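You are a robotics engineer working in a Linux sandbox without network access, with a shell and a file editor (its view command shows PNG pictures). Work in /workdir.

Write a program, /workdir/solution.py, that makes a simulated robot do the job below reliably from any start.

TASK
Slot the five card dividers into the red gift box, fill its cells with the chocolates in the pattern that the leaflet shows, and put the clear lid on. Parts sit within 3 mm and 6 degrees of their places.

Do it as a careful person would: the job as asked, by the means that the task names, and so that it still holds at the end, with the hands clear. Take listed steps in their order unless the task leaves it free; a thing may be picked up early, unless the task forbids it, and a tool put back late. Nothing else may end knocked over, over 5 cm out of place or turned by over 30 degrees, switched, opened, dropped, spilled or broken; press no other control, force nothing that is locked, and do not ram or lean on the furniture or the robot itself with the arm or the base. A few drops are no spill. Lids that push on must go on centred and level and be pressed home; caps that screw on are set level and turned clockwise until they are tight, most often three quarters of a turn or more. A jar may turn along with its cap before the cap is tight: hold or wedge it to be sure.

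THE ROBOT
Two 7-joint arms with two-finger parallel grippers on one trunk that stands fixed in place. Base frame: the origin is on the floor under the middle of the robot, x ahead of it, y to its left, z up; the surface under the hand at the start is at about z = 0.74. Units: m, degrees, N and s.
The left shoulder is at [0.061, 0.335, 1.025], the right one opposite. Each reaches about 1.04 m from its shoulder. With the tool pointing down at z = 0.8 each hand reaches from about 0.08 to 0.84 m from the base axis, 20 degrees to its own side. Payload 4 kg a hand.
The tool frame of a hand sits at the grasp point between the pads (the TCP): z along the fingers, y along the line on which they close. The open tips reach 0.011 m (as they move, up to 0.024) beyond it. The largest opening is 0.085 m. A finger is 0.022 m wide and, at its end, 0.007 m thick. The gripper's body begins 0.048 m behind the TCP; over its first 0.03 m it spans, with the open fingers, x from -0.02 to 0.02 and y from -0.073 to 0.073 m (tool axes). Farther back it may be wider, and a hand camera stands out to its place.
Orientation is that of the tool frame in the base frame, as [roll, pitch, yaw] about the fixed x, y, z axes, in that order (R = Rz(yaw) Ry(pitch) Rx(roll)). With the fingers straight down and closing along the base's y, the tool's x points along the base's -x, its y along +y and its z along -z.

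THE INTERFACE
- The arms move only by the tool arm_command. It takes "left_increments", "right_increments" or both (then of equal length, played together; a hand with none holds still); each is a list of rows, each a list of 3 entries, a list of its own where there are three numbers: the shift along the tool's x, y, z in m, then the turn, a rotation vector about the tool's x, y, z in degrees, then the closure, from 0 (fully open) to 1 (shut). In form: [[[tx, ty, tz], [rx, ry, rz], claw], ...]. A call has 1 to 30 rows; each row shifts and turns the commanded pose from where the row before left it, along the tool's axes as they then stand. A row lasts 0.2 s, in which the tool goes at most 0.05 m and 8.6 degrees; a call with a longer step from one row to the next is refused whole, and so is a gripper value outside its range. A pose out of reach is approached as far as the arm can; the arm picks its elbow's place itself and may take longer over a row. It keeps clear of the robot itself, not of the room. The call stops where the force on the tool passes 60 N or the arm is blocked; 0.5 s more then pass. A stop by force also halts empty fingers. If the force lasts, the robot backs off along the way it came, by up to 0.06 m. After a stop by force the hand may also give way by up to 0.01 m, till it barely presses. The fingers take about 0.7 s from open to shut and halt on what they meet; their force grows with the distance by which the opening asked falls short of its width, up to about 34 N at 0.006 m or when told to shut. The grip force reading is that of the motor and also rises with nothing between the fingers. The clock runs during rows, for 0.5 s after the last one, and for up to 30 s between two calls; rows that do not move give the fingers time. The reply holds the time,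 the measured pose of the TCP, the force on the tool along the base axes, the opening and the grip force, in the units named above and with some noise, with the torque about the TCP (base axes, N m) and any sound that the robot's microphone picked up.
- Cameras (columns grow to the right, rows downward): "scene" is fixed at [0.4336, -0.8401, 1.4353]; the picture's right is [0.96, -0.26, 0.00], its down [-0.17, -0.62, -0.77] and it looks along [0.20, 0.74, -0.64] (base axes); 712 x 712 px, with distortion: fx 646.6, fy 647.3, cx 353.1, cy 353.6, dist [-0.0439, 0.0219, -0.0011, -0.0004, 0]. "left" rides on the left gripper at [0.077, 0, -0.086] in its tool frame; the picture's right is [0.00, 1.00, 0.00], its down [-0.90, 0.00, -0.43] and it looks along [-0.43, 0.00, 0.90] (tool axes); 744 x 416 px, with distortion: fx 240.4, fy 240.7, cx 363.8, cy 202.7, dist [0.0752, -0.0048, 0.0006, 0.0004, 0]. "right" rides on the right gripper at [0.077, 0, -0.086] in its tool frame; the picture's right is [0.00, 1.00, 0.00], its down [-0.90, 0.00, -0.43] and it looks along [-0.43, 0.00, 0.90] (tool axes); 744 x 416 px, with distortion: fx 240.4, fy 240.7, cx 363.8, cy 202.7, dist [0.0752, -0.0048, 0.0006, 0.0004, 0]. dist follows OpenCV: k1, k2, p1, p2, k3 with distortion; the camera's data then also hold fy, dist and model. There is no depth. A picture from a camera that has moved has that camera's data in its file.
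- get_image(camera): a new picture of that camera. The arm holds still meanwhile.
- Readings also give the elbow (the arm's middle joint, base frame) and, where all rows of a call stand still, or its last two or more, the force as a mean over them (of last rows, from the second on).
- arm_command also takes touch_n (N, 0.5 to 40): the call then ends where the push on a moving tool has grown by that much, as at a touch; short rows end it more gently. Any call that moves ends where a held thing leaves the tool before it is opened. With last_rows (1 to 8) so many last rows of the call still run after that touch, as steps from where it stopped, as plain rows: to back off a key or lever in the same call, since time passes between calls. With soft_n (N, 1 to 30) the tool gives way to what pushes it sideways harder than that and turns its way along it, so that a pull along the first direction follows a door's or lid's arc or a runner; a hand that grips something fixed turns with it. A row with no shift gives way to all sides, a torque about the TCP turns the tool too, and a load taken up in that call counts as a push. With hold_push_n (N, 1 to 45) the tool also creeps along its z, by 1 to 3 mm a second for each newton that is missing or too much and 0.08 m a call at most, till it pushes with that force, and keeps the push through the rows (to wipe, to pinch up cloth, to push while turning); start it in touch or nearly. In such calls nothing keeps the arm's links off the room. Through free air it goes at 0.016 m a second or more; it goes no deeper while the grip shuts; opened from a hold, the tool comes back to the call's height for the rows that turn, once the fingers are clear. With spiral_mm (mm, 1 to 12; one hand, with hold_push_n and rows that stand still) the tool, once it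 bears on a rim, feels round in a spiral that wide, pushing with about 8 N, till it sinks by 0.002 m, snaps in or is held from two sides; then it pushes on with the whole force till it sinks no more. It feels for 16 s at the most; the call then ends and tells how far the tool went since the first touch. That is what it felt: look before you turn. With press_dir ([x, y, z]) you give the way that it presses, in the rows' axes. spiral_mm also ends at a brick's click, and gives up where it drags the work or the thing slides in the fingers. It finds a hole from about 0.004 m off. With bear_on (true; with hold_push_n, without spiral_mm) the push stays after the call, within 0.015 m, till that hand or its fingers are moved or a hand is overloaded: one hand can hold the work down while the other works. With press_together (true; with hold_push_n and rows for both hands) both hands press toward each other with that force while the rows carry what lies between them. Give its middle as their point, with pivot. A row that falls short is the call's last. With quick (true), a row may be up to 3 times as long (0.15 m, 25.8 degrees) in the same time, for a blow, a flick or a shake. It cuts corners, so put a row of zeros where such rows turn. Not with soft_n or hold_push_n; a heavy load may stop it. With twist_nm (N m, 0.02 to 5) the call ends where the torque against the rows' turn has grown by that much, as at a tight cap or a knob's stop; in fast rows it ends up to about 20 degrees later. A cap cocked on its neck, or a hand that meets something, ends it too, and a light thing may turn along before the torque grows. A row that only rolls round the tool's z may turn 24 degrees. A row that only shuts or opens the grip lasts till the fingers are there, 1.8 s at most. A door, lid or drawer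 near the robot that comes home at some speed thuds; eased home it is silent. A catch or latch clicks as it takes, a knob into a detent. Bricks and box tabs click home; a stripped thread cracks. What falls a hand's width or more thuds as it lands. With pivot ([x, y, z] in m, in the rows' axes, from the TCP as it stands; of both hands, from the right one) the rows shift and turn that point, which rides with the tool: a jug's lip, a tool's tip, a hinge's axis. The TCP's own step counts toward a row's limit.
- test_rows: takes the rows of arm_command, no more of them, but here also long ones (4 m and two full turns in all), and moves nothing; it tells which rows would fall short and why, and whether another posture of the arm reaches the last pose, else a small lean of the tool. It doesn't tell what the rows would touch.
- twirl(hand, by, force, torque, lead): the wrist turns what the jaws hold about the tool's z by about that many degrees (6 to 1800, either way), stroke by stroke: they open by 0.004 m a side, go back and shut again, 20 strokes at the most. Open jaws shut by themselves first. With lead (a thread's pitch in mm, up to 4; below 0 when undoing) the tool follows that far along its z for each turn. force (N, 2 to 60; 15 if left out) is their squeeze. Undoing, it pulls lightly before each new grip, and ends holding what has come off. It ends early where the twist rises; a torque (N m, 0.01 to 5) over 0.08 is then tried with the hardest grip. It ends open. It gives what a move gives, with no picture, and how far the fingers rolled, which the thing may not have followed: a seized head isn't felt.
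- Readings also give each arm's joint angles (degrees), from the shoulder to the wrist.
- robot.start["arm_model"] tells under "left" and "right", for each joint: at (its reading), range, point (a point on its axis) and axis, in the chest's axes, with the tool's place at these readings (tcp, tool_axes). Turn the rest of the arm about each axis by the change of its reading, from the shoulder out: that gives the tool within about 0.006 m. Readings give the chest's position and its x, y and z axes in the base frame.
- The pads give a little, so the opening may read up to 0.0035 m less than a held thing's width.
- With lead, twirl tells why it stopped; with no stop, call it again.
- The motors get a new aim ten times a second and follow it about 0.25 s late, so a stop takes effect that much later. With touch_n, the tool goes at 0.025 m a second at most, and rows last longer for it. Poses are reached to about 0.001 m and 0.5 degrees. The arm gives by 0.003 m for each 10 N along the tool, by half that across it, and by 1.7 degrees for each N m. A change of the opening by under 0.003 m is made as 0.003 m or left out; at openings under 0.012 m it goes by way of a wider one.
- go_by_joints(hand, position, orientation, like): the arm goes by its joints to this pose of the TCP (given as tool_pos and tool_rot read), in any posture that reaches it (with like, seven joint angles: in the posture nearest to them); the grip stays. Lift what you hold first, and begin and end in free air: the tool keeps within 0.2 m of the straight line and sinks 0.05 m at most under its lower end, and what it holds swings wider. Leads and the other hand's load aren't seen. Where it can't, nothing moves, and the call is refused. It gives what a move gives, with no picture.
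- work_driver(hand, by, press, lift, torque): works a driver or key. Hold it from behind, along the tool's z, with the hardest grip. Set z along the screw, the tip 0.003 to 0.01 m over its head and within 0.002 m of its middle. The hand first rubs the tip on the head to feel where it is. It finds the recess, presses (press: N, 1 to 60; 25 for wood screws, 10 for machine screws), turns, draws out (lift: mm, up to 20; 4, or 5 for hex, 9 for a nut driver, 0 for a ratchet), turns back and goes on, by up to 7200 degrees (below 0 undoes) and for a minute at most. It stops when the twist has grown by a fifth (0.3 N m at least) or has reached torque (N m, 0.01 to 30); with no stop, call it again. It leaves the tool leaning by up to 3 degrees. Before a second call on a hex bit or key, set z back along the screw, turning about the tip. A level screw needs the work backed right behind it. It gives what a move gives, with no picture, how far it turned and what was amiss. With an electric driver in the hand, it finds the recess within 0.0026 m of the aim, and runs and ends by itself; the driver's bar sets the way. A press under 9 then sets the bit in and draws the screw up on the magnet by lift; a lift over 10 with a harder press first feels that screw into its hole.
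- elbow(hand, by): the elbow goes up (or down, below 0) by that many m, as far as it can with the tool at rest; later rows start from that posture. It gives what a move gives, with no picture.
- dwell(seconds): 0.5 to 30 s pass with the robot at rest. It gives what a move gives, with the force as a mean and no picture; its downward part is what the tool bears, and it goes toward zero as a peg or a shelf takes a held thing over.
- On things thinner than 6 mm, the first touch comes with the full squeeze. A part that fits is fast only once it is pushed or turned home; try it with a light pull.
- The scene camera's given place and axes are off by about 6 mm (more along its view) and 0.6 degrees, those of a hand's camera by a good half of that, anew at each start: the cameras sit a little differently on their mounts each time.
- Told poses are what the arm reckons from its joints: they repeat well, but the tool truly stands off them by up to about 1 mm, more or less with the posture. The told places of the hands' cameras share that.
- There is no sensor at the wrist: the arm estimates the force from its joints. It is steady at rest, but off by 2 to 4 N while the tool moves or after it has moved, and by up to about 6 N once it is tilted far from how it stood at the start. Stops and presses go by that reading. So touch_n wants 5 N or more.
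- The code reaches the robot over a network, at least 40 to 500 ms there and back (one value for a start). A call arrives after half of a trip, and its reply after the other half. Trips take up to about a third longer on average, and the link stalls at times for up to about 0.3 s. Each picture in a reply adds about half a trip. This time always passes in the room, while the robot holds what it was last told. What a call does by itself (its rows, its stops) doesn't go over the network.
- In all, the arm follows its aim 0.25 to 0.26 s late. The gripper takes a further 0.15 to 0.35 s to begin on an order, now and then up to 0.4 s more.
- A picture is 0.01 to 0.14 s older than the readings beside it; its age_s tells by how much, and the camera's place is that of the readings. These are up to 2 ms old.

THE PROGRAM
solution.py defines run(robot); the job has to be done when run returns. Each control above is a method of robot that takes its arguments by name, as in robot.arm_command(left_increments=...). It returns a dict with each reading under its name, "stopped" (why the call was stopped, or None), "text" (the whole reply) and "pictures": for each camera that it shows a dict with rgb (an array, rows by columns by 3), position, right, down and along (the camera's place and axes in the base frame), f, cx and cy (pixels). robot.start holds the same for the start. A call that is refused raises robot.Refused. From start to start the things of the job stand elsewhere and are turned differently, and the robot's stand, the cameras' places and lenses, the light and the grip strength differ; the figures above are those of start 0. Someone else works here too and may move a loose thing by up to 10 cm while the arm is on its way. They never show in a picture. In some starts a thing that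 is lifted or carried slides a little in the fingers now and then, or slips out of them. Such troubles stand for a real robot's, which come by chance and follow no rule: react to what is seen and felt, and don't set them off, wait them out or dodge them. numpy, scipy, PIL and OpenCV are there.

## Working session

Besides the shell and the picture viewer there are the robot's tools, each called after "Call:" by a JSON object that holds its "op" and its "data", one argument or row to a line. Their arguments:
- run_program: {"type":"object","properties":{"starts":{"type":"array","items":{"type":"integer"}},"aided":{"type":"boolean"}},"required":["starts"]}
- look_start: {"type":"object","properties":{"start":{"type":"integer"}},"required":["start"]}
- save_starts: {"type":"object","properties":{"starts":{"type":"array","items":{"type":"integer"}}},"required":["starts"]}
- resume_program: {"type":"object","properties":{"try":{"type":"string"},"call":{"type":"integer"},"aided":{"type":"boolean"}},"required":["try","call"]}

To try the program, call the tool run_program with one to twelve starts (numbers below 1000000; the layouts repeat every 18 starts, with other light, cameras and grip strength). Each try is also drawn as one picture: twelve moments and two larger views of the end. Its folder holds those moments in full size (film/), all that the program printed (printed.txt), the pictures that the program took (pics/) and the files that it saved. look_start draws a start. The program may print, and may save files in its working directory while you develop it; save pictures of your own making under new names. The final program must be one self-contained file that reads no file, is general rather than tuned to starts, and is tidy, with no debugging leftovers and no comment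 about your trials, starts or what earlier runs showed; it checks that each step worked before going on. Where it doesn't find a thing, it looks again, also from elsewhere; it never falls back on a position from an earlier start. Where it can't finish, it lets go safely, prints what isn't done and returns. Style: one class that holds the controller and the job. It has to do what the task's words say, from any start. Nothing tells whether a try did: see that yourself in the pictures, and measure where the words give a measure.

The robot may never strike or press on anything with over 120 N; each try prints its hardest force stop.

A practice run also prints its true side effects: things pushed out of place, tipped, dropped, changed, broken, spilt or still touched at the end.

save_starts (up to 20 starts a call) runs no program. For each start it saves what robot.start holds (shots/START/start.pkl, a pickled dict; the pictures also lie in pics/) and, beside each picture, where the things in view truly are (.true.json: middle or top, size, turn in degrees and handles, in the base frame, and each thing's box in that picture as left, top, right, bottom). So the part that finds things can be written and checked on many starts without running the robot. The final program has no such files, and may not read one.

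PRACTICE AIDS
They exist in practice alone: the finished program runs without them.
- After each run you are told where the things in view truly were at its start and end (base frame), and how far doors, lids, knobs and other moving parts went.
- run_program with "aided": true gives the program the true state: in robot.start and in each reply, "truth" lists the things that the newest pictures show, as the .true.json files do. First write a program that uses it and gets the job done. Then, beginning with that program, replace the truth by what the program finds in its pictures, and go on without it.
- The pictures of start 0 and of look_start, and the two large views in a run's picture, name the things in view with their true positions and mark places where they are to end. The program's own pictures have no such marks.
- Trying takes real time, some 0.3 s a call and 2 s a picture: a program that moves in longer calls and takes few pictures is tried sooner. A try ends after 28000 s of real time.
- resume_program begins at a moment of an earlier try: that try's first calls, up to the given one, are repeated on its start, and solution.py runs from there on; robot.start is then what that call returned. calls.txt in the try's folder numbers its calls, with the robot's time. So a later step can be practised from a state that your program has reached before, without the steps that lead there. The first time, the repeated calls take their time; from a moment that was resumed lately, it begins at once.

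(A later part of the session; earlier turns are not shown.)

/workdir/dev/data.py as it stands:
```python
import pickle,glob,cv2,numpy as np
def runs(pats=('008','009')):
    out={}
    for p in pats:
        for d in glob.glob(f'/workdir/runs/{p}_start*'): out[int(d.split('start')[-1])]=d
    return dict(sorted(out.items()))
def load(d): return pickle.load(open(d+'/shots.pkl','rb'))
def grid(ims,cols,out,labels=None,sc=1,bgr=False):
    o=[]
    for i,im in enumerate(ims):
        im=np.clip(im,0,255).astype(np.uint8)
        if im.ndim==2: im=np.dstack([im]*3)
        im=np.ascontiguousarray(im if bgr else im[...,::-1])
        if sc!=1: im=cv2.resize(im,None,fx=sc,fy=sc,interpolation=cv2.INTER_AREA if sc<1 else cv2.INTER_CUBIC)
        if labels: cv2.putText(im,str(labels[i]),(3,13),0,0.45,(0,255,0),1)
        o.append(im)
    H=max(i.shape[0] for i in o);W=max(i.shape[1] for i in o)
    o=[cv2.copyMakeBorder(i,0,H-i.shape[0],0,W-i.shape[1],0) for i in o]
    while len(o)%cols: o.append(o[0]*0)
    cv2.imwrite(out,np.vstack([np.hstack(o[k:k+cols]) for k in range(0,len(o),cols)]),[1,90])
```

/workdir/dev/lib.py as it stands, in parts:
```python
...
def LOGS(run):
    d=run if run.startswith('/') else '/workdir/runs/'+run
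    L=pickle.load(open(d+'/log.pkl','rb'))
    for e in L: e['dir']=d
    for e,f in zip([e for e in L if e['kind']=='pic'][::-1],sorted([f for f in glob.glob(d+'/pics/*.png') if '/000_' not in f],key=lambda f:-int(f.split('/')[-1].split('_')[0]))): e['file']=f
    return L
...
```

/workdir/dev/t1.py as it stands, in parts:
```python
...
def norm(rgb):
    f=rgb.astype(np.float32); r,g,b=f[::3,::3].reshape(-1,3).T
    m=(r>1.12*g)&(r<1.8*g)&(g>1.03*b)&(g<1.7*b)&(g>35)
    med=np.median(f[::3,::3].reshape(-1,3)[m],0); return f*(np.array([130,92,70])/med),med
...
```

```bash
cd /workdir; cat src/a_head.py src/g_plan.py; cat dev/lib.py | head -80; cat dev/debug_tail.py
```

```text
"""Fills a gift box: five card dividers, twelve chocolates as on the leaflet, and the lid."""
from contextlib import suppress
from itertools import product
from types import SimpleNamespace

import cv2
import numpy as np
from scipy.ndimage import gaussian_filter1d
from scipy.optimize import differential_evolution, least_squares
from scipy.spatial.transform import Rotation

# The robot. Lengths are in metres and angles in degrees throughout.
SHOULDER = {'left': np.array([0.061, 0.335, 1.025]), 'right': np.array([0.061, -0.335, 1.025])}
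SIDE = {'left': 1, 'right': -1}
OTHER = {'left': 'right', 'right': 'left'}
UPPER_ARM, FOREARM, HAND = 0.421, 0.314, 0.3095
FULL_OPENING = 0.0853
FINGER_WIDTH = 0.022

# The things. Heights count from the table.
TABLE = 0.74
SLAB, CLUTTER = 0.012, 0.038    # the marble slab, and the tallest thing that lies about
TABLE_RGB = np.array([127.0, 100.0, 83.0])
PURPLE = np.array([0.77, -2.0, 1.23])    # a blend of r, g, b that is zero on wood and on grey
BOX_INSIDE = np.array([0.080, 0.060])
BOX_OUTSIDE = np.array([0.0827, 0.0627])
BOX_FLANGE = np.array([0.0905, 0.0705])
BOX_FLOOR, BOX_RIM = 0.004, 0.022
CELLS = np.array([(x, y, BOX_FLOOR) for y in (0.04, 0, -0.04) for x in (-0.06, -0.02, 0.02, 0.06)])
UP = np.array([0.0, 0.0, 1.0])


# ---------------------------------------------------------------- geometry

def unit(v):
    return v / np.linalg.norm(v, axis=-1, keepdims=True)


def heading(yaw):
    """The level unit vector at this yaw."""
    return np.array([np.cos(np.radians(yaw)), np.sin(np.radians(yaw)), 0.0])


def yaw_of(v):
    return np.degrees(np.arctan2(v[1], v[0]))


def wrap(angle, period=360):
    return (angle + period / 2) % period - period / 2


def turned(yaw):
    """The axes of a thing that stands upright at this yaw."""
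    return np.column_stack([heading(yaw), heading(yaw + 90), UP])


def tool_axes(yaw, tilt=0.0):
    """Fingers down, the camera behind them looking toward yaw; tilt swings the tips that way."""
    c, s = np.cos(np.radians(tilt)), np.sin(np.radians(tilt))
    return turned(yaw) @ np.array([[-c, 0, s], [0, 1, 0], [-s, 0, -c]])


def tip_reach(opening):
    """How far the fingertips stand beyond the tool point."""
    return np.interp(opening, [0.017, 0.029, 0.038, 0.051, 0.068, 0.085],
                     [0.0242, 0.0237, 0.0227, 0.0205, 0.0167, 0.0106])


def corner_drop(tilt):
    """How far a leaning fingertip's corner hangs under its middle."""
    return FINGER_WIDTH / 2 * abs(np.sin(np.radians(tilt)))
# ---------------------------------------------------------------- what a hand can do
# A hand's pose is (x, y, z, yaw, tilt) of its tool point.

def hand_pose(tips, yaw, tilt, opening):
    """The pose that puts the middle between the fingertips at this point."""
    return np.array([*(tips - tip_reach(opening) * tool_axes(yaw, tilt)[:, 2]), yaw, tilt])


def raised(pose, z):
    return np.array([*pose[:2], max(pose[2], z), *pose[3:]])


def backed(pose, by):
    """The pose, drawn back along its fingers."""
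    return pose - [*(by * tool_axes(*pose[3:])[:, 2]), 0, 0]


def arm_line(hand, pose):
    """From the shoulder to the wrist."""
    return pose[:3] - HAND * tool_axes(*pose[3:])[:, 2] - SHOULDER[hand]


def reachable(hand, pose, stretch=0.0):
    """The pose, with its yaw wound the way the wrist gets there; None if the arm cannot take it."""
    line = arm_line(hand, pose)
    span = np.linalg.norm(line)
    roll = wrap(pose[3] - yaw_of(line) - 180)
    if not 0.34 < span < 0.716 + stretch or not -150 < -roll * SIDE[hand] < 165 or abs(roll) + abs(pose[4]) > 200:
        return None
    along = (UPPER_ARM ** 2 - FOREARM ** 2 + span ** 2) / (2 * span)
    elbow = unit(line) * along + unit(UP - line * line[2] / span ** 2) * np.sqrt(UPPER_ARM ** 2 - along ** 2)
    if unit(line - elbow) @ tool_axes(*pose[3:])[:, 2] < np.cos(np.radians(100)):
        return None
    return np.array([*pose[:3], yaw_of(line) + 180 * SIDE[hand] + roll, pose[4]])


def within_reach(hand, pose):
    """The pose, drawn toward the shoulder or pushed from it as far as the arm needs."""
    line = arm_line(hand, pose)
    level = np.sqrt(np.clip(line @ line, 0.33 ** 2, 0.73 ** 2) - line[2] ** 2)
    return pose + [*(unit(line[:2]) * level - line[:2]), 0, 0, 0]


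def way_rows(hand, start, axes, goal, claw, step):
    """The rows that lead a hand straight to the goal, from a pose at which its axes are these."""
    lag = start - within_reach(hand, start)
    roll = Rotation.from_matrix(tool_axes(*start[3:]).T @ axes).as_rotvec()
    for count in range(1, 400):
        to_go = np.linspace(1, 0, count + 1)
        poses = np.array([within_reach(hand, goal + part * (start - goal)) + part * lag for part in to_go])
        frames = [tool_axes(*pose[3:]) for pose in poses] @ Rotation.from_rotvec(np.outer(to_go, roll)).as_matrix()
        shifts = np.einsum('nij,ni->nj', frames[:-1], np.diff(poses[:, :3], axis=0))
        turns = Rotation.from_matrix(frames[:-1].transpose(0, 2, 1) @ frames[1:]).as_rotvec(degrees=True)
        if (np.linalg.norm(shifts, axis=1).max() < step and np.linalg.norm(turns, axis=1).max() < 8.4
                and abs(goal[3] - start[3]) < 9 * count):
            break
    return [[shift, turn, claw] for shift, turn in zip(shifts.tolist(), turns.tolist())]


def hand_shape(opening):
    """Points on the outside of a hand, in its own frame."""
    tip, gap = tip_reach(opening), opening / 2
    rings = [(0.011, (gap + 0.001, gap + 0.007), tip), (0.011, (gap + 0.011,), tip - 0.02),
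             (0.012, (gap + 0.016,), tip - 0.038), (0.02, (0, 0.035, 0.07), -0.048),
             (0.04, (0, 0.04), -0.09), (0.045, (0, 0.04), -0.13), (0.045, (0, 0.04), -0.17)]
    points = [(sx * x, sy * y, z) for x, ys, z in rings for y in ys for sx in (-1, 0, 1) for sy in (-1, 1)]
    return np.array(points + list(product([0.1], (-0.025, 0, 0.025), (-0.078, -0.11))))


def room_plan(views, z, lid):
    """How far each place at height z is from anything that stands there (below zero inside it)."""
    points = np.dstack([PLAN, np.full(PLAN.shape[:2], z)])
    free = dark = 0
    for view in views:
        rgb, clear = colours_at(view, points)
        free = np.maximum(free, clear * (likeness(rgb, 'wood') + likeness(rgb, 'marble') * (z > TABLE + SLAB + 0.003)))
        dark = np.maximum(dark, cv2.morphologyEx(np.float32(clear * likeness(rgb, 'dark')), cv2.MORPH_OPEN, disc(5)))
    free = cv2.medianBlur(np.uint8((free > 0.5) & (dark < 0.8)), 3)
    if lid is not None:
        free[beyond(lid, LID_SIZE, points) < 0] = 0
    return (cv2.distanceTransform(free, cv2.DIST_L2, 3) - cv2.distanceTransform(1 - free, cv2.DIST_L2, 3)) * PLAN_STEP


def room_at(room, points):
    return sample(room, ((points[..., :2] - PLAN[0, 0]) / PLAN_STEP).reshape(-1, 1, 2)).reshape(points.shape[:-1])


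def crowding(room, leaflet, pose, shape, margin):
    """How far the low parts of a hand come inside the margin round other things, or any into the leaflet."""
    points = shape @ tool_axes(*pose[3:]).T + pose[:3]
    low = points[points[:, 2] < TABLE + CLUTTER]
    along, behind, height = ((points - leaflet.foot[:3]) @ turned(leaflet.foot[3])).T
    into_sheet = (behind - SHEET_LEAN * height + 0.008)[abs(along) < leaflet.half + 0.04]
    lack = np.maximum(margin - room_at(room, low), 0) if len(low) else np.zeros(1)
    return (lack.max() + lack.mean()) / 2 + 5 * into_sheet.max(initial=0)
import sys,glob; sys.path.insert(0,'/workdir/dev')
from data import *
exec(''.join(open(f).read() for f in sorted(glob.glob('/workdir/src/*.py'))))
def V(s,mount=np.zeros(6)):
    h=s['cam']; l=s['last']
    v=make_view(s,np.array(l[h+'_tool_pos']),Rotation.from_euler('xyz',l[h+'_tool_rot'],degrees=True).as_matrix(),l[h+'_opening'],mount); v.tag=s.get('tag'); v.truth=s.get('truth'); return v
def tbox(s):
    t=[t for t in s['truth'] if 'box' in t['name']]; return np.array([*t[0]['centre'][:2],0.74,t[0]['yaw']]) if t else None
def berr(b,t): return None if b is None else np.round([*(b[:3]-t[:3])*1e3,wrap(b[3]-t[3],180)],1)
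np.set_printoptions(suppress=True,linewidth=200)
def LOGS(run):
    d=run if run.startswith('/') else '/workdir/runs/'+run
    L=pickle.load(open(d+'/log.pkl','rb'))
    for e in L: e['dir']=d
    for e,f in zip([e for e in L if e['kind']=='pic'][::-1],sorted([f for f in glob.glob(d+'/pics/*.png') if '/000_' not in f],key=lambda f:-int(f.split('/')[-1].split('_')[0]))): e['file']=f
    return L
def PV(e):
    s=dict(e); s['rgb']=cv2.imread(e['file'])[...,::-1]
    v=V(s,np.zeros(6) if e['mount'] is None else e['mount']); h=e['cam']; l=e['last']
    v.tcp=np.array(l[h+'_tool_pos']); v.R=Rotation.from_euler('xyz',l[h+'_tool_rot'],degrees=True).as_matrix(); v.opening=l[h+'_opening']; v.n=e['n']; v.box=e['box']; return v
def PICS(run,tag=None): return [e for e in LOGS(run) if e['kind']=='pic' and (tag is None or e['tag']==tag)]
def PN(run,n): return PV([e for e in PICS(run) if e['n']>=n][0])
def show(run,ns,cols=3,sc=0.8,crop=None,mask=False):
    ims=[];lab=[]
    for n in ns:
        v=PN(run,n); im=v.rgb.copy()
        if mask: im[cv2.morphologyEx(v.clear,cv2.MORPH_GRADIENT,np.ones((2,2)))>0]=(0,255,255)
        ims.append(im if crop is None else im[crop[1]:crop[3],crop[0]:crop[2]]); lab.append('%d %s'%(v.n,v.tag))
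    grid(ims,cols,'/workdir/v/a.jpg',lab,sc)

NOTES=[]
def note(*a): NOTES.append(a)
def cells(items,cols=6,sc=1.3,half=0.04):
    """Top-down close-ups of (run, n, cell index) with the fitted content."""
    ims=[];lab=[]
    for run,n,i in items:
        v=PN(run,n); b=fit_box(v,v.box); b=v.box if b is None else b; k=int(half/0.0004)
        g=np.dstack([*np.meshgrid(np.arange(-k,k)*0.0004,-np.arange(-k,k)*0.0004),np.full((2*k,2*k),MIDDLE)])+CELLS[i]
        im=np.ascontiguousarray(colours_at(v,in_box(b,g))[0]); c=cell_content(v,in_box(b,CELLS[i])); cv2.drawMarker(im,(k,k),(0,255,0),cv2.MARKER_CROSS,8)
        if c: o=(c.middle-in_box(b,CELLS[i]))@turned(b[3])/0.0004; cv2.circle(im,(int(k+o[0]),int(k-o[1])),34,(0,255,255) if c.upright else (255,0,0),1)
        ims.append(im); lab.append('%s %d %s'%(run[9:],v.n,[round(float(x),2) for x in NOTES[-1] if not isinstance(x,str)]))
    grid(ims,cols,'/workdir/v/a.jpg',lab,sc)
def exams(run):
    """(kind, note args, two views) of each examine call."""
    P=[];out=[]
    for e in LOGS(run):
        if e['kind']=='pic' and e['tag']=='examine': P.append(e)
        if e['kind']=='note' and e['args'][0]=='examine': out.append((e['args'][1],e['args'],P[-2:]))
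    return out
def closeup(v,p,half=0.028):
    s=unit(p-v.eye); a=unit(np.cross(v.axes[:,1],s)); k=np.arange(-100,100)*half/100
    return np.ascontiguousarray(colours_at(v,p+np.dstack(np.meshgrid(k,k))@np.array([a,np.cross(s,a)]))[0])


# ================================================================ development only
import pickle, time, traceback
LOG = []
class Tap:
    def __init__(s, robot):
        s.r = robot; s.start = robot.start; s.Refused = robot.Refused; s.n = 0; s.last = robot.start
    def slim(s, d): return {k: v for k, v in d.items() if k not in ('pictures', 'text', 'arm_model')}
    def inject(s, kw):
        import sys
        j = JOB[0]; key = j.hand + '_increments'; rows = kw[key]
        names = []; f = sys._getframe(1)
        while f: names.append(f.f_code.co_name); f = f.f_back
        if not INJECT or 'touch_n' in kw or not any(n in names for n in INJECT['within']) or not j.holds(float(j.read('opening'))): return None
        if not INJECT['width'][0] < j.read('opening') < INJECT['width'][1]: return None
        if not hasattr(s, 'rng'): s.rng = np.random.default_rng(int(abs(s.start['left_tool_pos'][0]) * 1e6)); s.fuse = {}
        k = INJECT['key'](j)
        if k not in s.fuse: s.fuse[k] = s.rng.uniform(*INJECT['fuse']) if s.rng.random() < INJECT['p'] else 1e9
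        for i, row in enumerate(rows):
            s.fuse[k] -= np.linalg.norm(row[0])
            if s.fuse[k] < 0:
                s.fuse[k] = 1e9; claw = row[2]; wide = max(0.0, min(claw - 0.2, 0.8))
                rows = rows[:max(i - 1, 0)] + [[a, b, wide] for a, b, _ in rows[max(i - 1, 0):i + 2]] + [[[0, 0, 0], [0, 0, 0], wide]] * 3 + [[[0, 0, 0], [0, 0, 0], claw]] * 4
                if len(rows) > 30: s.r.arm_command(**{key: rows[:-20]}); s.n += 1; rows = rows[-20:]
                r = dict(s.r.arm_command(**{key: rows})); r['stopped'] = 'INJECTED: the held thing left the tool'
                return r
    def arm_command(s, **kw):
        r = s.inject(kw) or s.r.arm_command(**kw); s.n += 1; s.last = r
        LOG.append(dict(n=s.n, kind='arm', opts={k: v for k, v in kw.items() if 'incr' not in k}, reading=s.slim(r)))
        if r['stopped'] and 'changed by as much' not in r['stopped']: note('STOPPED', r['stopped'][:200])
        for line in r['text'].splitlines():
            if 'sound' in line.lower() or 'heard' in line.lower() or 'short' in line.lower(): note('TEXT', line[:160])
        return r
    def go_by_joints(s, **kw):
        try: r = s.r.go_by_joints(**kw)
        except s.Refused as e: note('REFUSED', str(e)[:300]); raise
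        s.n += 1; s.last = r
        LOG.append(dict(n=s.n, kind='arm', opts=kw, reading=s.slim(r))); note('JOINTS', r['stopped'], np.array(r[kw['hand'] + '_joint angles']), r['t'])
        return r
    def get_image(s, camera):
        r = s.r.get_image(camera=camera); s.n += 1
        import sys
        f = sys._getframe(2)
        LOG.append(dict(n=s.n, kind='pic', cam=camera, tag=f.f_code.co_name, truth=r.get('truth'), last=s.slim(s.last), mount=JOB[0].mount.get(camera), box=None if JOB[0].box is None else JOB[0].box.copy(),
                        **{k: v for k, v in r['pictures'][camera].items() if k != 'rgb'}))
        return r
JOB = []
INJECT = None
def note(*a):
    np.set_printoptions(suppress=True, linewidth=200)
    f = lambda x: (np.round(x, 3 if np.abs(x).min() < 1 and np.abs(x).max() < 1.5 else 1).tolist() if isinstance(x, (np.ndarray, float)) else x)
    line = ' '.join(str(f(x)) for x in a); n = JOB[0].robot.n
    LOG.append(dict(n=n, kind='note', args=a, line=line))
    with open('notes.txt', 'a') as o: o.write('%d %s\n' % (n, line))
def run(robot):
    JOB.append(GiftBoxJob(Tap(robot)))
    try:
        if RESUME: globals()['job'] = JOB[0]; exec(RESUME, globals())
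        else: JOB[0].work()
    except Exception as e:
        note('FAILED', traceback.format_exc()); print('FAILED', repr(e))
    finally:
        note('END t=%.0f cpu=%.0f' % (JOB[0].reading['t'], time.process_time()))
        pickle.dump(LOG, open('log.pkl', 'wb'))
```

```bash
cd /workdir/dev; cat > t50.py <<'EOF'
from lib import *
for run,rng in (('029_start79',(84,102)),('029_start80',(124,150))):
    print(run)
    for e in LOGS(run):
        if rng[0]<=e['n']<=rng[1]:
            if e['kind']=='arm':
                r=e['reading']
                print(e['n'],'L',np.round(r['left_tool_pos'],3),np.round(r['left_tool_rot']),'el',np.round(r['left_elbow'],3),np.round(r['left_joint angles']),'| R',np.round(r['right_tool_pos'],2),(r['stopped'] or '')[:40])
            elif e['kind']=='note': print('   ',e['line'][:150])
EOF
python t50.py
```

```text
029_start79
84 L [ 0.47  -0.     0.928] [128.  90.  38.] el [0.41  0.531 1.144] [-29.  74. -48. 110. -71.  46. -15.] | R [ 0.28 -0.52  1.02] 
85 L [ 0.47  -0.     0.928] [118.  90.  28.] el [0.41  0.531 1.144] [-29.  74. -48. 110. -71.  46. -15.] | R [ 0.28 -0.52  1.02] 
86 L [0.47  0.    0.928] [ -90.    0. -180.] el [0.417 0.494 1.177] [ -24.   69.  -39.  111.  -78.   55. -101.] | R [ 0.28 -0.52  1.02] 
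87 L [0.47  0.    0.928] [ -90.    0. -180.] el [0.416 0.493 1.179] [ -24.   69.  -39.  111.  -78.   55. -101.] | R [ 0.28 -0.52  1.02] 
    meeting [0.535, -0.018, 0.936, 0.619] [-23.7, 69.0, -38.9, 111.2, -77.6, 55.1, -101.1] [0.416, 0.4929, 1.1791]
88 L [0.47  0.    0.928] [ -90.    0. -180.] el [0.416 0.493 1.179] [ -24.   69.  -39.  111.  -78.   55. -101.] | R [ 0.28 -0.52  1.02] 
89 L [0.47  0.    0.928] [ -90.    0. -180.] el [0.416 0.493 1.179] [ -24.   69.  -39.  111.  -78.   55. -101.] | R [ 0.54 -0.02  0.98] 
90 L [0.47  0.    0.928] [ -90.    0. -180.] el [0.416 0.493 1.179] [ -24.   69.  -39.  111.  -78.   55. -101.] | R [ 0.54 -0.02  0.95] 
91 L [ 0.47  -0.001  0.928] [ -90.    0. -180.] el [0.416 0.493 1.179] [ -24.   69.  -39.  111.  -78.   55. -101.] | R [ 0.54 -0.02  0.95] 
    bite long divider 2.4 [0.535, -0.018, 0.953, 0.619, 0.0]
92 L [ 0.47  -0.001  0.928] [ -90.    0. -180.] el [0.416 0.493 1.179] [ -24.   69.  -39.  111.  -78.   55. -101.] | R [ 0.54 -0.02  0.95] 
93 L [0.469 0.179 0.93 ] [ -90.    0. -180.] el [0.346 0.58  1.206] [ -40.   65.  -28.  106.  -57.   74. -113.] | R [ 0.54 -0.02  0.95] 
94 L [0.469 0.179 0.929] [105.  90.  16.] el [0.305 0.652 1.143] [-52.  74. -48. 106. -42.  59. -36.] | R [ 0.54 -0.02  0.95] 
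95 L [0.469 0.179 0.929] [93. 89.  3.] el [0.304 0.652 1.142] [-52.  74. -48. 106. -42.  59. -36.] | R [ 0.54 -0.02  0.95] 
96 L [0.467 0.163 0.929] [91. 18. -1.] el [0.282 0.685 1.065] [-57.  85. -64. 106. -23.  48.  17.] | R [ 0.54 -0.02  0.95] stopped in row 11 (left hand): the arm w
    STOPPED stopped in row 11 (left hand): the arm was blocked (upper arm on something outside); the commanded pose is now the measured one
97 L [0.465 0.145 0.93 ] [91.  1. -1.] el [0.285 0.686 1.042] [-56.  88. -68. 107. -18.  43.  29.] | R [ 0.54 -0.02  0.95] stopped in row 3 (left hand): the arm wa
    STOPPED stopped in row 3 (left hand): the arm was blocked (upper arm on something outside); the commanded pose is now the measured one
98 L [0.465 0.146 0.929] [-180.   -0.   -0.] el [0.255 0.32  1.398] [  5.  28. -29.  97.  16.  59. -39.] | R [ 0.54 -0.02  0.95] 
99 L [0.464 0.145 0.93 ] [-180.    0.   -1.] el [0.256 0.319 1.397] [  5.  28. -29.  96.  16.  60. -38.] | R [ 0.54 -0.02  0.95] 
100 L [0.279 0.521 1.019] [180.  -0.  20.] el [0.055 0.333 1.446] [-44.  -0.  -3. 112.  -0.  68.  21.] | R [ 0.54 -0.02  0.95] 
101 L [0.279 0.52  1.019] [-180.    0.   20.] el [0.055 0.333 1.446] [-44.  -0.  -3. 112.   0.  68.  21.] | R [ 0.4  -0.18  1.02] 
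029_start80
124 L [0.724 0.184 0.84 ] [-180.    0.  -68.] el [0.439 0.304 1.206] [  5.  65. -27.  40.  25.  79.  46.] | R [ 0.28 -0.52  1.02] 
125 L [0.724 0.185 0.804] [-180.    0.  -68.] el [0.447 0.309 1.19 ] [  4.  67. -28.  42.  27.  76.  44.] | R [ 0.28 -0.52  1.02] 
126 L [0.724 0.186 0.774] [-180.    0.  -68.] el [0.452 0.31  1.177] [  4.  69. -28.  43.  28.  72.  44.] | R [ 0.28 -0.52  1.02] 
    edge height -0.312 [0.7, 0.2, 0.8, 112.4, 0.0] False
127 L [0.724 0.185 0.774] [-180.    0.  -68.] el [0.452 0.31  1.177] [  4.  69. -28.  43.  28.  72.  44.] | R [ 0.28 -0.52  1.02] 
128 L [0.724 0.185 0.774] [-180.    0.  -68.] el [0.452 0.31  1.177] [  4.  69. -28.  43.  28.  72.  44.] | R [ 0.28 -0.52  1.02] 
    edges 16.0 4.2
129 L [0.724 0.186 0.841] [-180.    0.  -68.] el [0.44  0.307 1.204] [  4.  65. -28.  39.  26.  80.  46.] | R [ 0.28 -0.52  1.02] 
130 L [0.469 0.    0.929] [-180.   -0.   -0.] el [0.269 0.206 1.368] [ 32.  35. -12.  80.   8.  65. -44.] | R [ 0.28 -0.52  1.02] 
131 L [ 0.47  -0.001  0.93 ] [100.  -0.  -0.] el [0.386 0.591 1.08 ] [-37.  83. -72. 112. -29.  18.  34.] | R [ 0.28 -0.52  1.02] stopped in row 12 (left hand): the arm w
    STOPPED stopped in row 12 (left hand): the arm was blocked; the commanded pose is now the measured one
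132 L [ 0.466 -0.005  0.931] [98. -1. -1.] el [0.387 0.592 1.062] [-37.  86. -72. 112. -28.  19.  35.] | R [ 0.28 -0.52  1.02] stopped in row 2 (left hand): the arm wa
    STOPPED stopped in row 2 (left hand): the arm was blocked; the commanded pose is now the measured one
133 L [ 0.468 -0.003  0.931] [ -26.   90. -115.] el [0.4   0.57  1.089] [-34.  82. -60. 112. -62.  33. -20.] | R [ 0.28 -0.52  1.02] 
134 L [ 0.468 -0.003  0.931] [129.  90.  39.] el [0.401 0.567 1.094] [-34.  81. -59. 111. -61.  35. -22.] | R [ 0.28 -0.52  1.02] 
135 L [ 0.468 -0.004  0.931] [ -90.    1. -180.] el [0.412 0.52  1.156] [ -27.   72.  -46.  112.  -74.   48. -102.] | R [ 0.28 -0.52  1.02] 
136 L [ 0.468 -0.004  0.931] [ -90.    0. -180.] el [0.412 0.52  1.154] [ -27.   73.  -46.  112.  -74.   48. -102.] | R [ 0.28 -0.52  1.02] 
    meeting [0.533, -0.023, 0.938, -0.529] [-27.3, 72.7, -46.0, 111.5, -74.3, 48.0, -102.5] [0.4121, 0.5199, 1.1539]
137 L [ 0.468 -0.004  0.93 ] [ -90.    0. -180.] el [0.412 0.52  1.154] [ -27.   73.  -46.  112.  -74.   48. -102.] | R [ 0.28 -0.52  1.02] 
138 L [ 0.468 -0.004  0.93 ] [ -90.    0. -180.] el [0.412 0.52  1.154] [ -27.   73.  -46.  112.  -74.   48. -102.] | R [ 0.53 -0.02  0.98] 
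139 L [ 0.468 -0.004  0.93 ] [ -90.    0. -180.] el [0.412 0.52  1.154] [ -27.   73.  -46.  112.  -74.   48. -102.] | R [ 0.53 -0.02  0.96] 
140 L [ 0.468 -0.003  0.93 ] [ -90.    0. -180.] el [0.412 0.52  1.154] [ -27.   73.  -46.  112.  -74.   48. -103.] | R [ 0.53 -0.02  0.96] 
    bite long divider 2.3 [0.533, -0.023, 0.955, -0.529, 0.0]
141 L [ 0.468 -0.003  0.93 ] [ -90.    0. -180.] el [0.412 0.52  1.154] [ -27.   73.  -46.  112.  -74.   48. -103.] | R [ 0.53 -0.02  0.96] 
142 L [0.467 0.121 0.93 ] [ -90.    0. -180.] el [0.356 0.584 1.183] [ -40.   68.  -38.  110.  -59.   62. -112.] | R [ 0.53 -0.02  0.96] stopped in row 4 (left hand): the arm wa
    STOPPED stopped in row 4 (left hand): the arm was blocked (upper arm on something outside); the commanded pose is now the measured one
143 L [0.463 0.112 0.933] [-91.  22. 178.] el [0.36  0.574 1.191] [-38.  67. -38. 110. -58.  61. -91.] | R [ 0.53 -0.02  0.96] stopped in row 5 (left hand): the arm wa
    STOPPED stopped in row 5 (left hand): the arm was blocked (upper arm on something outside); the commanded pose is now the measured one
144 L [0.456 0.1   0.937] [-93.  53. 175.] el [0.36  0.574 1.192] [-38.  67. -41. 110. -58.  59. -62.] | R [ 0.53 -0.02  0.96] stopped in row 6 (left hand): the arm wa
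    STOPPED stopped in row 6 (left hand): the arm was blocked (upper arm on something outside); the commanded pose is now the measured one
145 L [0.451 0.09  0.94 ] [-115.   82.  152.] el [0.358 0.575 1.193] [-38.  67. -44. 111. -57.  55. -34.] | R [ 0.53 -0.02  0.96] stopped in row 5 (left hand): the arm wa
    STOPPED stopped in row 5 (left hand): the arm was blocked (upper arm on something outside); the commanded pose is now the measured one
146 L [0.444 0.078 0.943] [102.  70.   8.] el [0.357 0.575 1.195] [-38.  67. -46. 113. -56.  52.  -8.] | R [ 0.53 -0.02  0.96] stopped in row 5 (left hand): the arm wa
    STOPPED stopped in row 5 (left hand): the arm was blocked; the commanded pose is now the measured one
147 L [0.444 0.078 0.942] [-180.   -0.   -0.] el [0.248 0.276 1.398] [ 18.  28. -24.  92.  13.  62. -44.] | R [ 0.53 -0.02  0.96] 
148 L [0.444 0.078 0.943] [180.  -0.  -0.] el [0.248 0.278 1.398] [ 17.  28. -24.  93.  12.  62. -44.] | R [ 0.53 -0.02  0.96] 
149 L [0.28  0.52  1.021] [180.   0.  20.] el [0.056 0.334 1.446] [-33.  -0.   8. 112.   0.  69.  21.] | R [ 0.53 -0.02  0.96] 
150 L [0.28  0.52  1.021] [-180.    0.   20.] el [0.056 0.334 1.446] [-33.  -0.   8. 112.   0.  69.  21.] | R [ 0.4  -0.18  1.02] 
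```

```bash
cd /workdir/dev; cat > t51.py <<'EOF'
from lib import *
import os
for d in sorted(glob.glob('/workdir/runs/02[69]_start*')):
    if not os.path.exists(d+'/log.pkl'): continue
    L=pickle.load(open(d+'/log.pkl','rb'))
    l=np.array([e['reading']['left_elbow'] for e in L if e['kind']=='arm']); r=np.array([e['reading']['right_elbow'] for e in L if e['kind']=='arm'])
    print(os.path.basename(d),'L y max',l[l[:,1].argmax()].round(2),'x min',l[:,0].min().round(2),'R y min',r[r[:,1].argmin()].round(2),'x min',r[:,0].min().round(2))
EOF
python t51.py; ls /workdir/runs/029_start80 /workdir/runs/029_start80/film | head -40
```

```text
026_start55 L y max [0.4  0.48 1.21] x min 0.05 R y min [ 0.33 -0.44  1.33] x min 0.05
026_start56 L y max [0.34 0.39 1.33] x min 0.05 R y min [ 0.41 -0.44  1.23] x min 0.05
026_start57 L y max [0.29 0.42 1.36] x min 0.05 R y min [ 0.29 -0.51  1.32] x min 0.05
026_start59 L y max [0.34 0.38 1.34] x min 0.05 R y min [ 0.28 -0.53  1.32] x min 0.05
026_start60 L y max [0.01 0.39 1.44] x min 0.01 R y min [ 0.29 -0.49  1.33] x min 0.05
026_start61 L y max [0.25 0.46 1.38] x min 0.05 R y min [ 0.35 -0.4   1.32] x min 0.05
026_start63 L y max [0.33 0.36 1.34] x min 0.05 R y min [ 0.25 -0.58  1.3 ] x min 0.05
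026_start64 L y max [0.42 0.37 1.23] x min 0.05 R y min [ 0.12 -0.62  1.32] x min -0.01
026_start66 L y max [0.26 0.39 1.39] x min 0.05 R y min [ 0.35 -0.47  1.29] x min 0.05
026_start69 L y max [0.   0.42 1.43] x min 0.0 R y min [ 0.25 -0.39  1.4 ] x min 0.05
026_start70 L y max [0.32 0.4  1.35] x min 0.03 R y min [ 0.42 -0.4   1.23] x min 0.05
026_start71 L y max [0.38 0.41 1.28] x min 0.06 R y min [ 0.35 -0.45  1.3 ] x min 0.05
029_start74 L y max [0.33 0.36 1.34] x min 0.05 R y min [ 0.05 -0.33  1.45] x min 0.05
029_start75 L y max [0.26 0.7  1.04] x min 0.06 R y min [-0.03 -0.57  1.36] x min -0.03
029_start77 L y max [0.33 0.6  1.19] x min 0.05 R y min [-0.03 -0.57  1.36] x min -0.03
029_start78 L y max [0.36 0.55 1.22] x min 0.05 R y min [ 0.21 -0.41  1.41] x min 0.05
029_start79 L y max [0.29 0.69 1.04] x min 0.06 R y min [ 0.18 -0.39  1.42] x min 0.05
029_start80 L y max [0.39 0.59 1.06] x min 0.03 R y min [ 0.26 -0.46  1.38] x min 0.05
029_start81 L y max [0.33 0.36 1.35] x min 0.04 R y min [ 0.33 -0.6   1.2 ] x min 0.05
029_start82 L y max [0.32 0.63 1.17] x min 0.05 R y min [-0.03 -0.55  1.37] x min -0.03
/workdir/runs/029_start80:
calls.txt
film
film.png
log.pkl
notes.txt
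pics
printed.txt
solution.py

/workdir/runs/029_start80/film:
00_0s.png
01_36s.png
02_83s.png
03_107s.png
04_151s.png
05_213s.png
06_295s.png
07_409s.png
08_561s.png
09_659s.png
10_772s.png
11_888s.png
```

View /workdir/runs/029_start80/film/04_151s.png

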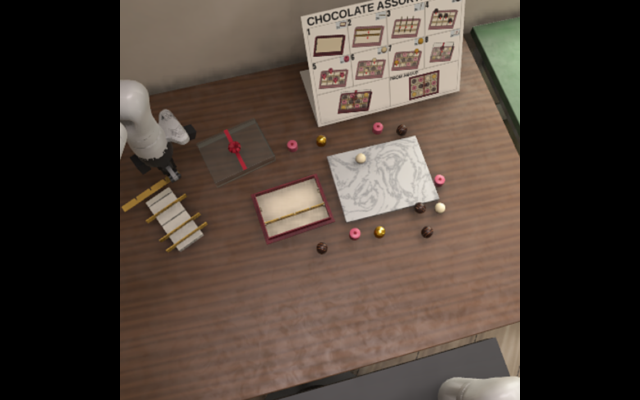

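```bash
cd /workdir; ls runs/029_start80/pics | head -5; ls shots | head -50; python -c "
import json,glob
for f in glob.glob('shots/8/pics/*scene.true.json'):
    d=json.load(open(f)); print(f); 
    print(d if isinstance(d,dict) else [(t['name']) for t in d])
" | cut -c1-1500
```

```text
000_left.json
000_left.png
000_right.json
000_right.png
000_scene.json
0
1
10
11
12
13
14
15
16
17
18
19
2
29
3
37
4
47
5
500001
6
7
8
9
shots/8/pics/000_scene.true.json
{'time_s': 0.0, 'things': [{'name': 'red gift box', 'centre': [0.596, -0.077, 0.751], 'size': [0.181, 0.141, 0.022], 'yaw': -86.0, 'tilt': 0, 'foot_top_z': [0.74, 0.762], 'box': [248, 307, 302, 376]}, {'name': 'long card divider', 'centre': [0.699, 0.245, 0.756], 'size': [0.158, 0.002, 0.016], 'yaw': -66.0, 'tilt': 0, 'foot_top_z': [0.748, 0.764], 'box': [181, 215, 255, 236]}, {'name': 'long card divider', 'centre': [0.64, 0.219, 0.756], 'size': [0.158, 0.002, 0.016], 'yaw': -66.0, 'tilt': 0, 'foot_top_z': [0.748, 0.764], 'box': [181, 244, 246, 263]}, {'name': 'short card divider', 'centre': [0.582, 0.193, 0.756], 'size': [0.118, 0.002, 0.016], 'yaw': -66.0, 'tilt': 0, 'foot_top_z': [0.748, 0.764], 'box': [170, 270, 227, 287]}, {'name': 'short card divider', 'centre': [0.611, 0.206, 0.756], 'size': [0.118, 0.002, 0.016], 'yaw': -66.0, 'tilt': 0, 'foot_top_z': [0.748, 0.764], 'box': [180, 258, 232, 274]}, {'name': 'short card divider', 'centre': [0.67, 0.232, 0.756], 'size': [0.118, 0.002, 0.016], 'yaw': -66.0, 'tilt': 0, 'foot_top_z': [0.748, 0.764], 'box': [186, 230, 241, 248]}, {'name': 'dark chocolate', 'centre': [0.506, -0.391, 0.757], 'size': [0.028, 0.028, 0.024], 'yaw': -149.0, 'tilt': 33, 'foot_top_z': [0.737, 0.778], 'box': [400, 476, 417, 492]}, {'name': 'dark chocolate', 'centre': [0.736, -0.42, 0.752], 'size':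 [0.028, 0.028, 0.024], 'yaw': -72.0, 'tilt': 0, 'foot_top_z': [0.74, 0.764], 'box': [483, 393, 498, 409]}, {'name': 'dark chocolate', 'centre': [0.472, -0.1
```

```bash
cd /workdir/dev; cat > t52.py <<'EOF'
from lib import *
ims=[cv2.imread(f'/workdir/shots/{s}/pics/000_scene.png')[...,::-1].copy() for s in (8,7,0,3,10,13)]
grid(ims,3,'/workdir/v/a.jpg',[str(s) for s in (8,7,0,3,10,13)],0.65)
EOF
python t52.py
```

```text
(no output)
```

View /workdir/v/a.jpg

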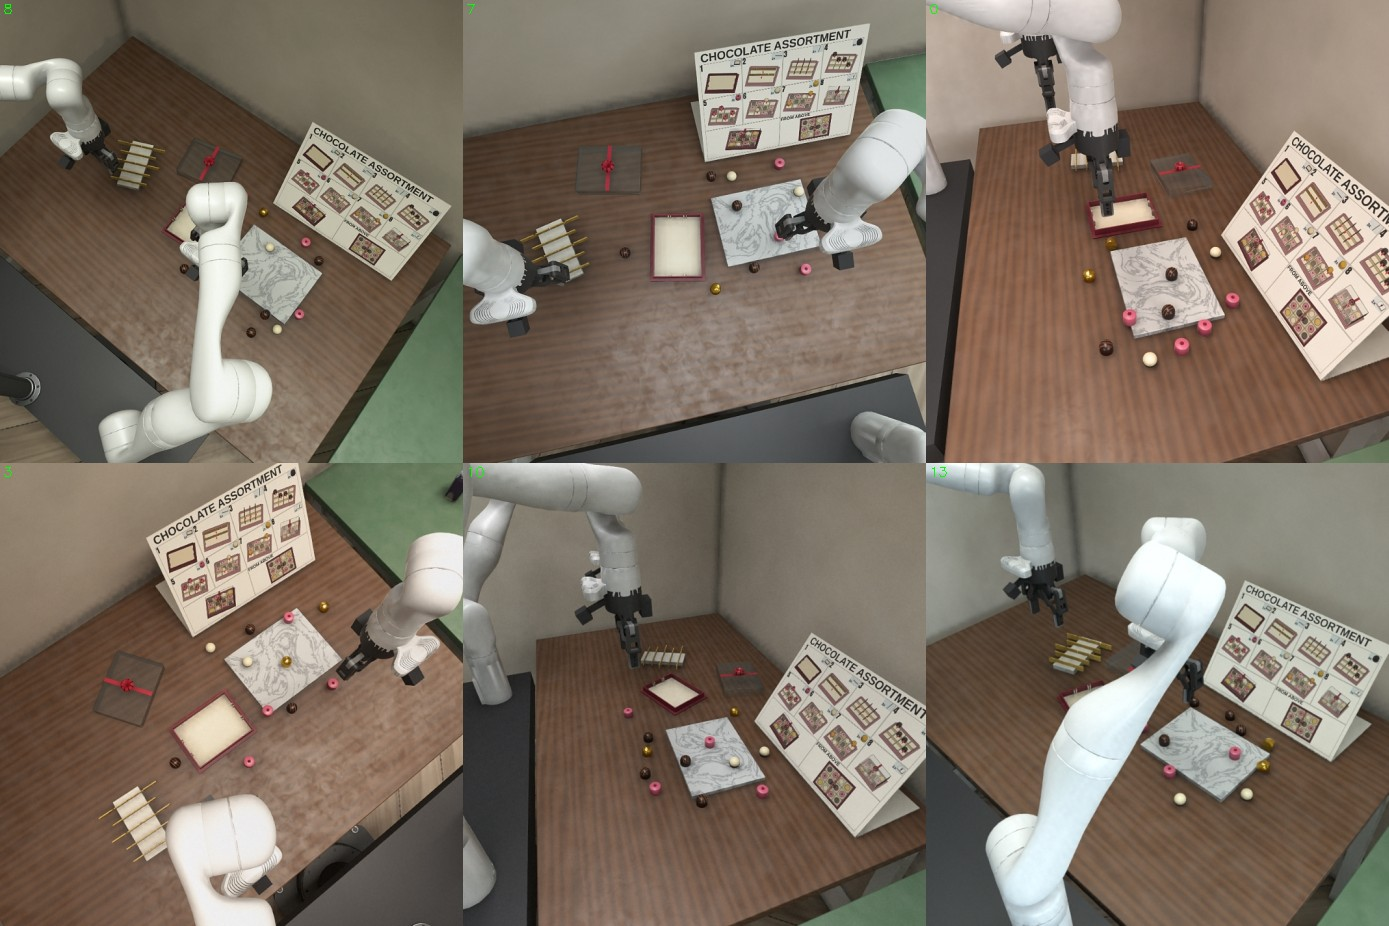

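```bash
cd /workdir/dev; sed -n 1,60p ../src/b_view.py; cat data.py; cat > t53.py <<'EOF'
from lib import *
import json
ims=[]
xs=np.arange(1.15,0.0,-0.004); ys=np.arange(0.95,0.2,-0.004)
G=np.dstack([*np.meshgrid(xs,ys,indexing='ij'),np.full((len(xs),len(ys)),0.74)])
for s in range(18):
    st=pickle.load(open(f'/workdir/shots/{s}/start.pkl','rb'))
    out=np.zeros(G.shape,np.uint8)
    for cam in ('left','scene'):
        p=st['pictures'][cam]; A=np.array([p['right'],p['down'],p['along']]); q=(G-np.array(p['position']))@A.T
        uv,_=cv2.projectPoints(q.reshape(-1,3),np.zeros(3),np.zeros(3),np.array([[p['f'],0,p['cx']],[0,p.get('fy',p['f']),p['cy']],[0,0,1]]),np.array(p['dist']))
        uv=uv.reshape(*G.shape[:2],2).astype(np.float32); im=cv2.remap(np.ascontiguousarray(p['rgb']),uv[...,0],uv[...,1],cv2.INTER_LINEAR)
        ok=(im.sum(-1)>0)&(q[...,2]>0.05)&(np.linalg.norm(q[...,:2],axis=-1)/q[...,2]<1.8); out[ok]=im[ok]
    for y in (0.5,0.6,0.7,0.8): cv2.line(out,(int((0.95-y)/0.004),0),(int((0.95-y)/0.004),400),(0,255,255) if y==0.6 else (0,120,255),1)
    cv2.circle(out,(int((0.95-0.52)/0.004),int((1.15-0.28)/0.004)),3,(255,0,0),-1)
    ims.append(out)
grid(ims,9,'/workdir/v/a.jpg',[str(s) for s in range(18)],1.0)
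EOF
python t53.py
```

```text
# ---------------------------------------------------------------- pictures

def make_view(picture, tool_pos, tool_rot, opening, mount):
    """A picture, levelled on the table's colour, with its camera and the pixels the hand hides."""
    rgb = picture['rgb'].astype(np.float32)
    coarse = rgb[::3, ::3].reshape(-1, 3)
    r, g, b = coarse.T
    wood = (r > 1.12 * g) & (r < 1.6 * g) & (g > 1.03 * b) & (g < 1.6 * b) & (g > 35)
    if wood.sum() > 500:
        rgb *= (TABLE_RGB / np.median(coarse[wood], axis=0)).astype(np.float32)
    axes = np.column_stack([picture['right'], picture['down'], picture['along']])
    view = SimpleNamespace(
        rgb=rgb, told=(np.array(picture['position']), Rotation.from_matrix(axes).as_matrix()),
        focal=np.array([picture['f'], picture.get('fy', picture['f'])]),
        centre=np.array([picture['cx'], picture['cy']]),
        dist=np.array(picture.get('dist', np.zeros(5)), float))
    set_mount(view, mount)

    view.clear = np.ones(rgb.shape[:2], np.float32)
    tip, gap = tip_reach(opening), opening / 2
    parts = [[(0.016, -0.022, 0.022, -0.053), (0.034, -0.036, 0.036, -0.069)]]
    for side in (-1, 1):
        pad = (0.011, side * gap, side * (gap + 0.008), tip)
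        heel = (0.012, side * gap, side * (gap + 0.016), tip - 0.038)
        joint = (0.016, side * (gap + 0.002), side * (gap + 0.028), tip - 0.046)
        root = (0.020, side * 0.011, side * (gap / 4 + 0.055), -0.068)
        parts += [[pad, heel], [joint, root]]
    for part in parts:
        corners = [(sign * x, y, z) for x, *ys, z in part for y in ys for sign in (-1, 1)]
        hide(view, np.array(corners) @ tool_rot.T + tool_pos)
    return view


def hide(view, corners):
    """Marks the pixels that a body with these corners covers as not to be used."""
    cv2.fillConvexPoly(view.clear, cv2.convexHull(np.int32(np.round(project(view, corners)))), 0)


def set_mount(view, mount):
    """Corrects the told camera pose by a shift and a rotation vector in the camera's axes."""
    position, axes = view.told
    view.eye = position + axes @ mount[:3]
    view.axes = axes @ Rotation.from_rotvec(mount[3:]).as_matrix()


def project(view, points):
    q = (points - view.eye) @ view.axes
    depth = np.maximum(q[..., 2], 1e-3)
    x, y = q[..., 0] / depth, q[..., 1] / depth
    r2 = np.minimum(x * x + y * y, 4.0)
    k1, k2, p1, p2, k3 = view.dist
    bend = 1 + r2 * (k1 + r2 * (k2 + r2 * k3))
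    bent = np.stack([x * bend + 2 * p1 * x * y + p2 * (r2 + 2 * x * x),
                     y * bend + 2 * p2 * x * y + p1 * (r2 + 2 * y * y)], axis=-1)
    return np.clip(bent * view.focal + view.centre, -2e4, 2e4)


def on_level(view, pixels, z):
    """Where the rays through these pixels meet the level plane at z."""
    (fx, fy), (cx, cy) = view.focal, view.centre
import pickle,glob,cv2,numpy as np
def runs(pats=('008','009')):
    out={}
    for p in pats:
        for d in glob.glob(f'/workdir/runs/{p}_start*'): out[int(d.split('start')[-1])]=d
    return dict(sorted(out.items()))
def load(d): return pickle.load(open(d+'/shots.pkl','rb'))
def grid(ims,cols,out,labels=None,sc=1,bgr=False):
    o=[]
    for i,im in enumerate(ims):
        im=np.clip(im,0,255).astype(np.uint8)
        if im.ndim==2: im=np.dstack([im]*3)
        im=np.ascontiguousarray(im if bgr else im[...,::-1])
        if sc!=1: im=cv2.resize(im,None,fx=sc,fy=sc,interpolation=cv2.INTER_AREA if sc<1 else cv2.INTER_CUBIC)
        if labels: cv2.putText(im,str(labels[i]),(3,13),0,0.45,(0,255,0),1)
        o.append(im)
    H=max(i.shape[0] for i in o);W=max(i.shape[1] for i in o)
    o=[cv2.copyMakeBorder(i,0,H-i.shape[0],0,W-i.shape[1],0) for i in o]
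    while len(o)%cols: o.append(o[0]*0)
    cv2.imwrite(out,np.vstack([np.hstack(o[k:k+cols]) for k in range(0,len(o),cols)]),[1,90])
```

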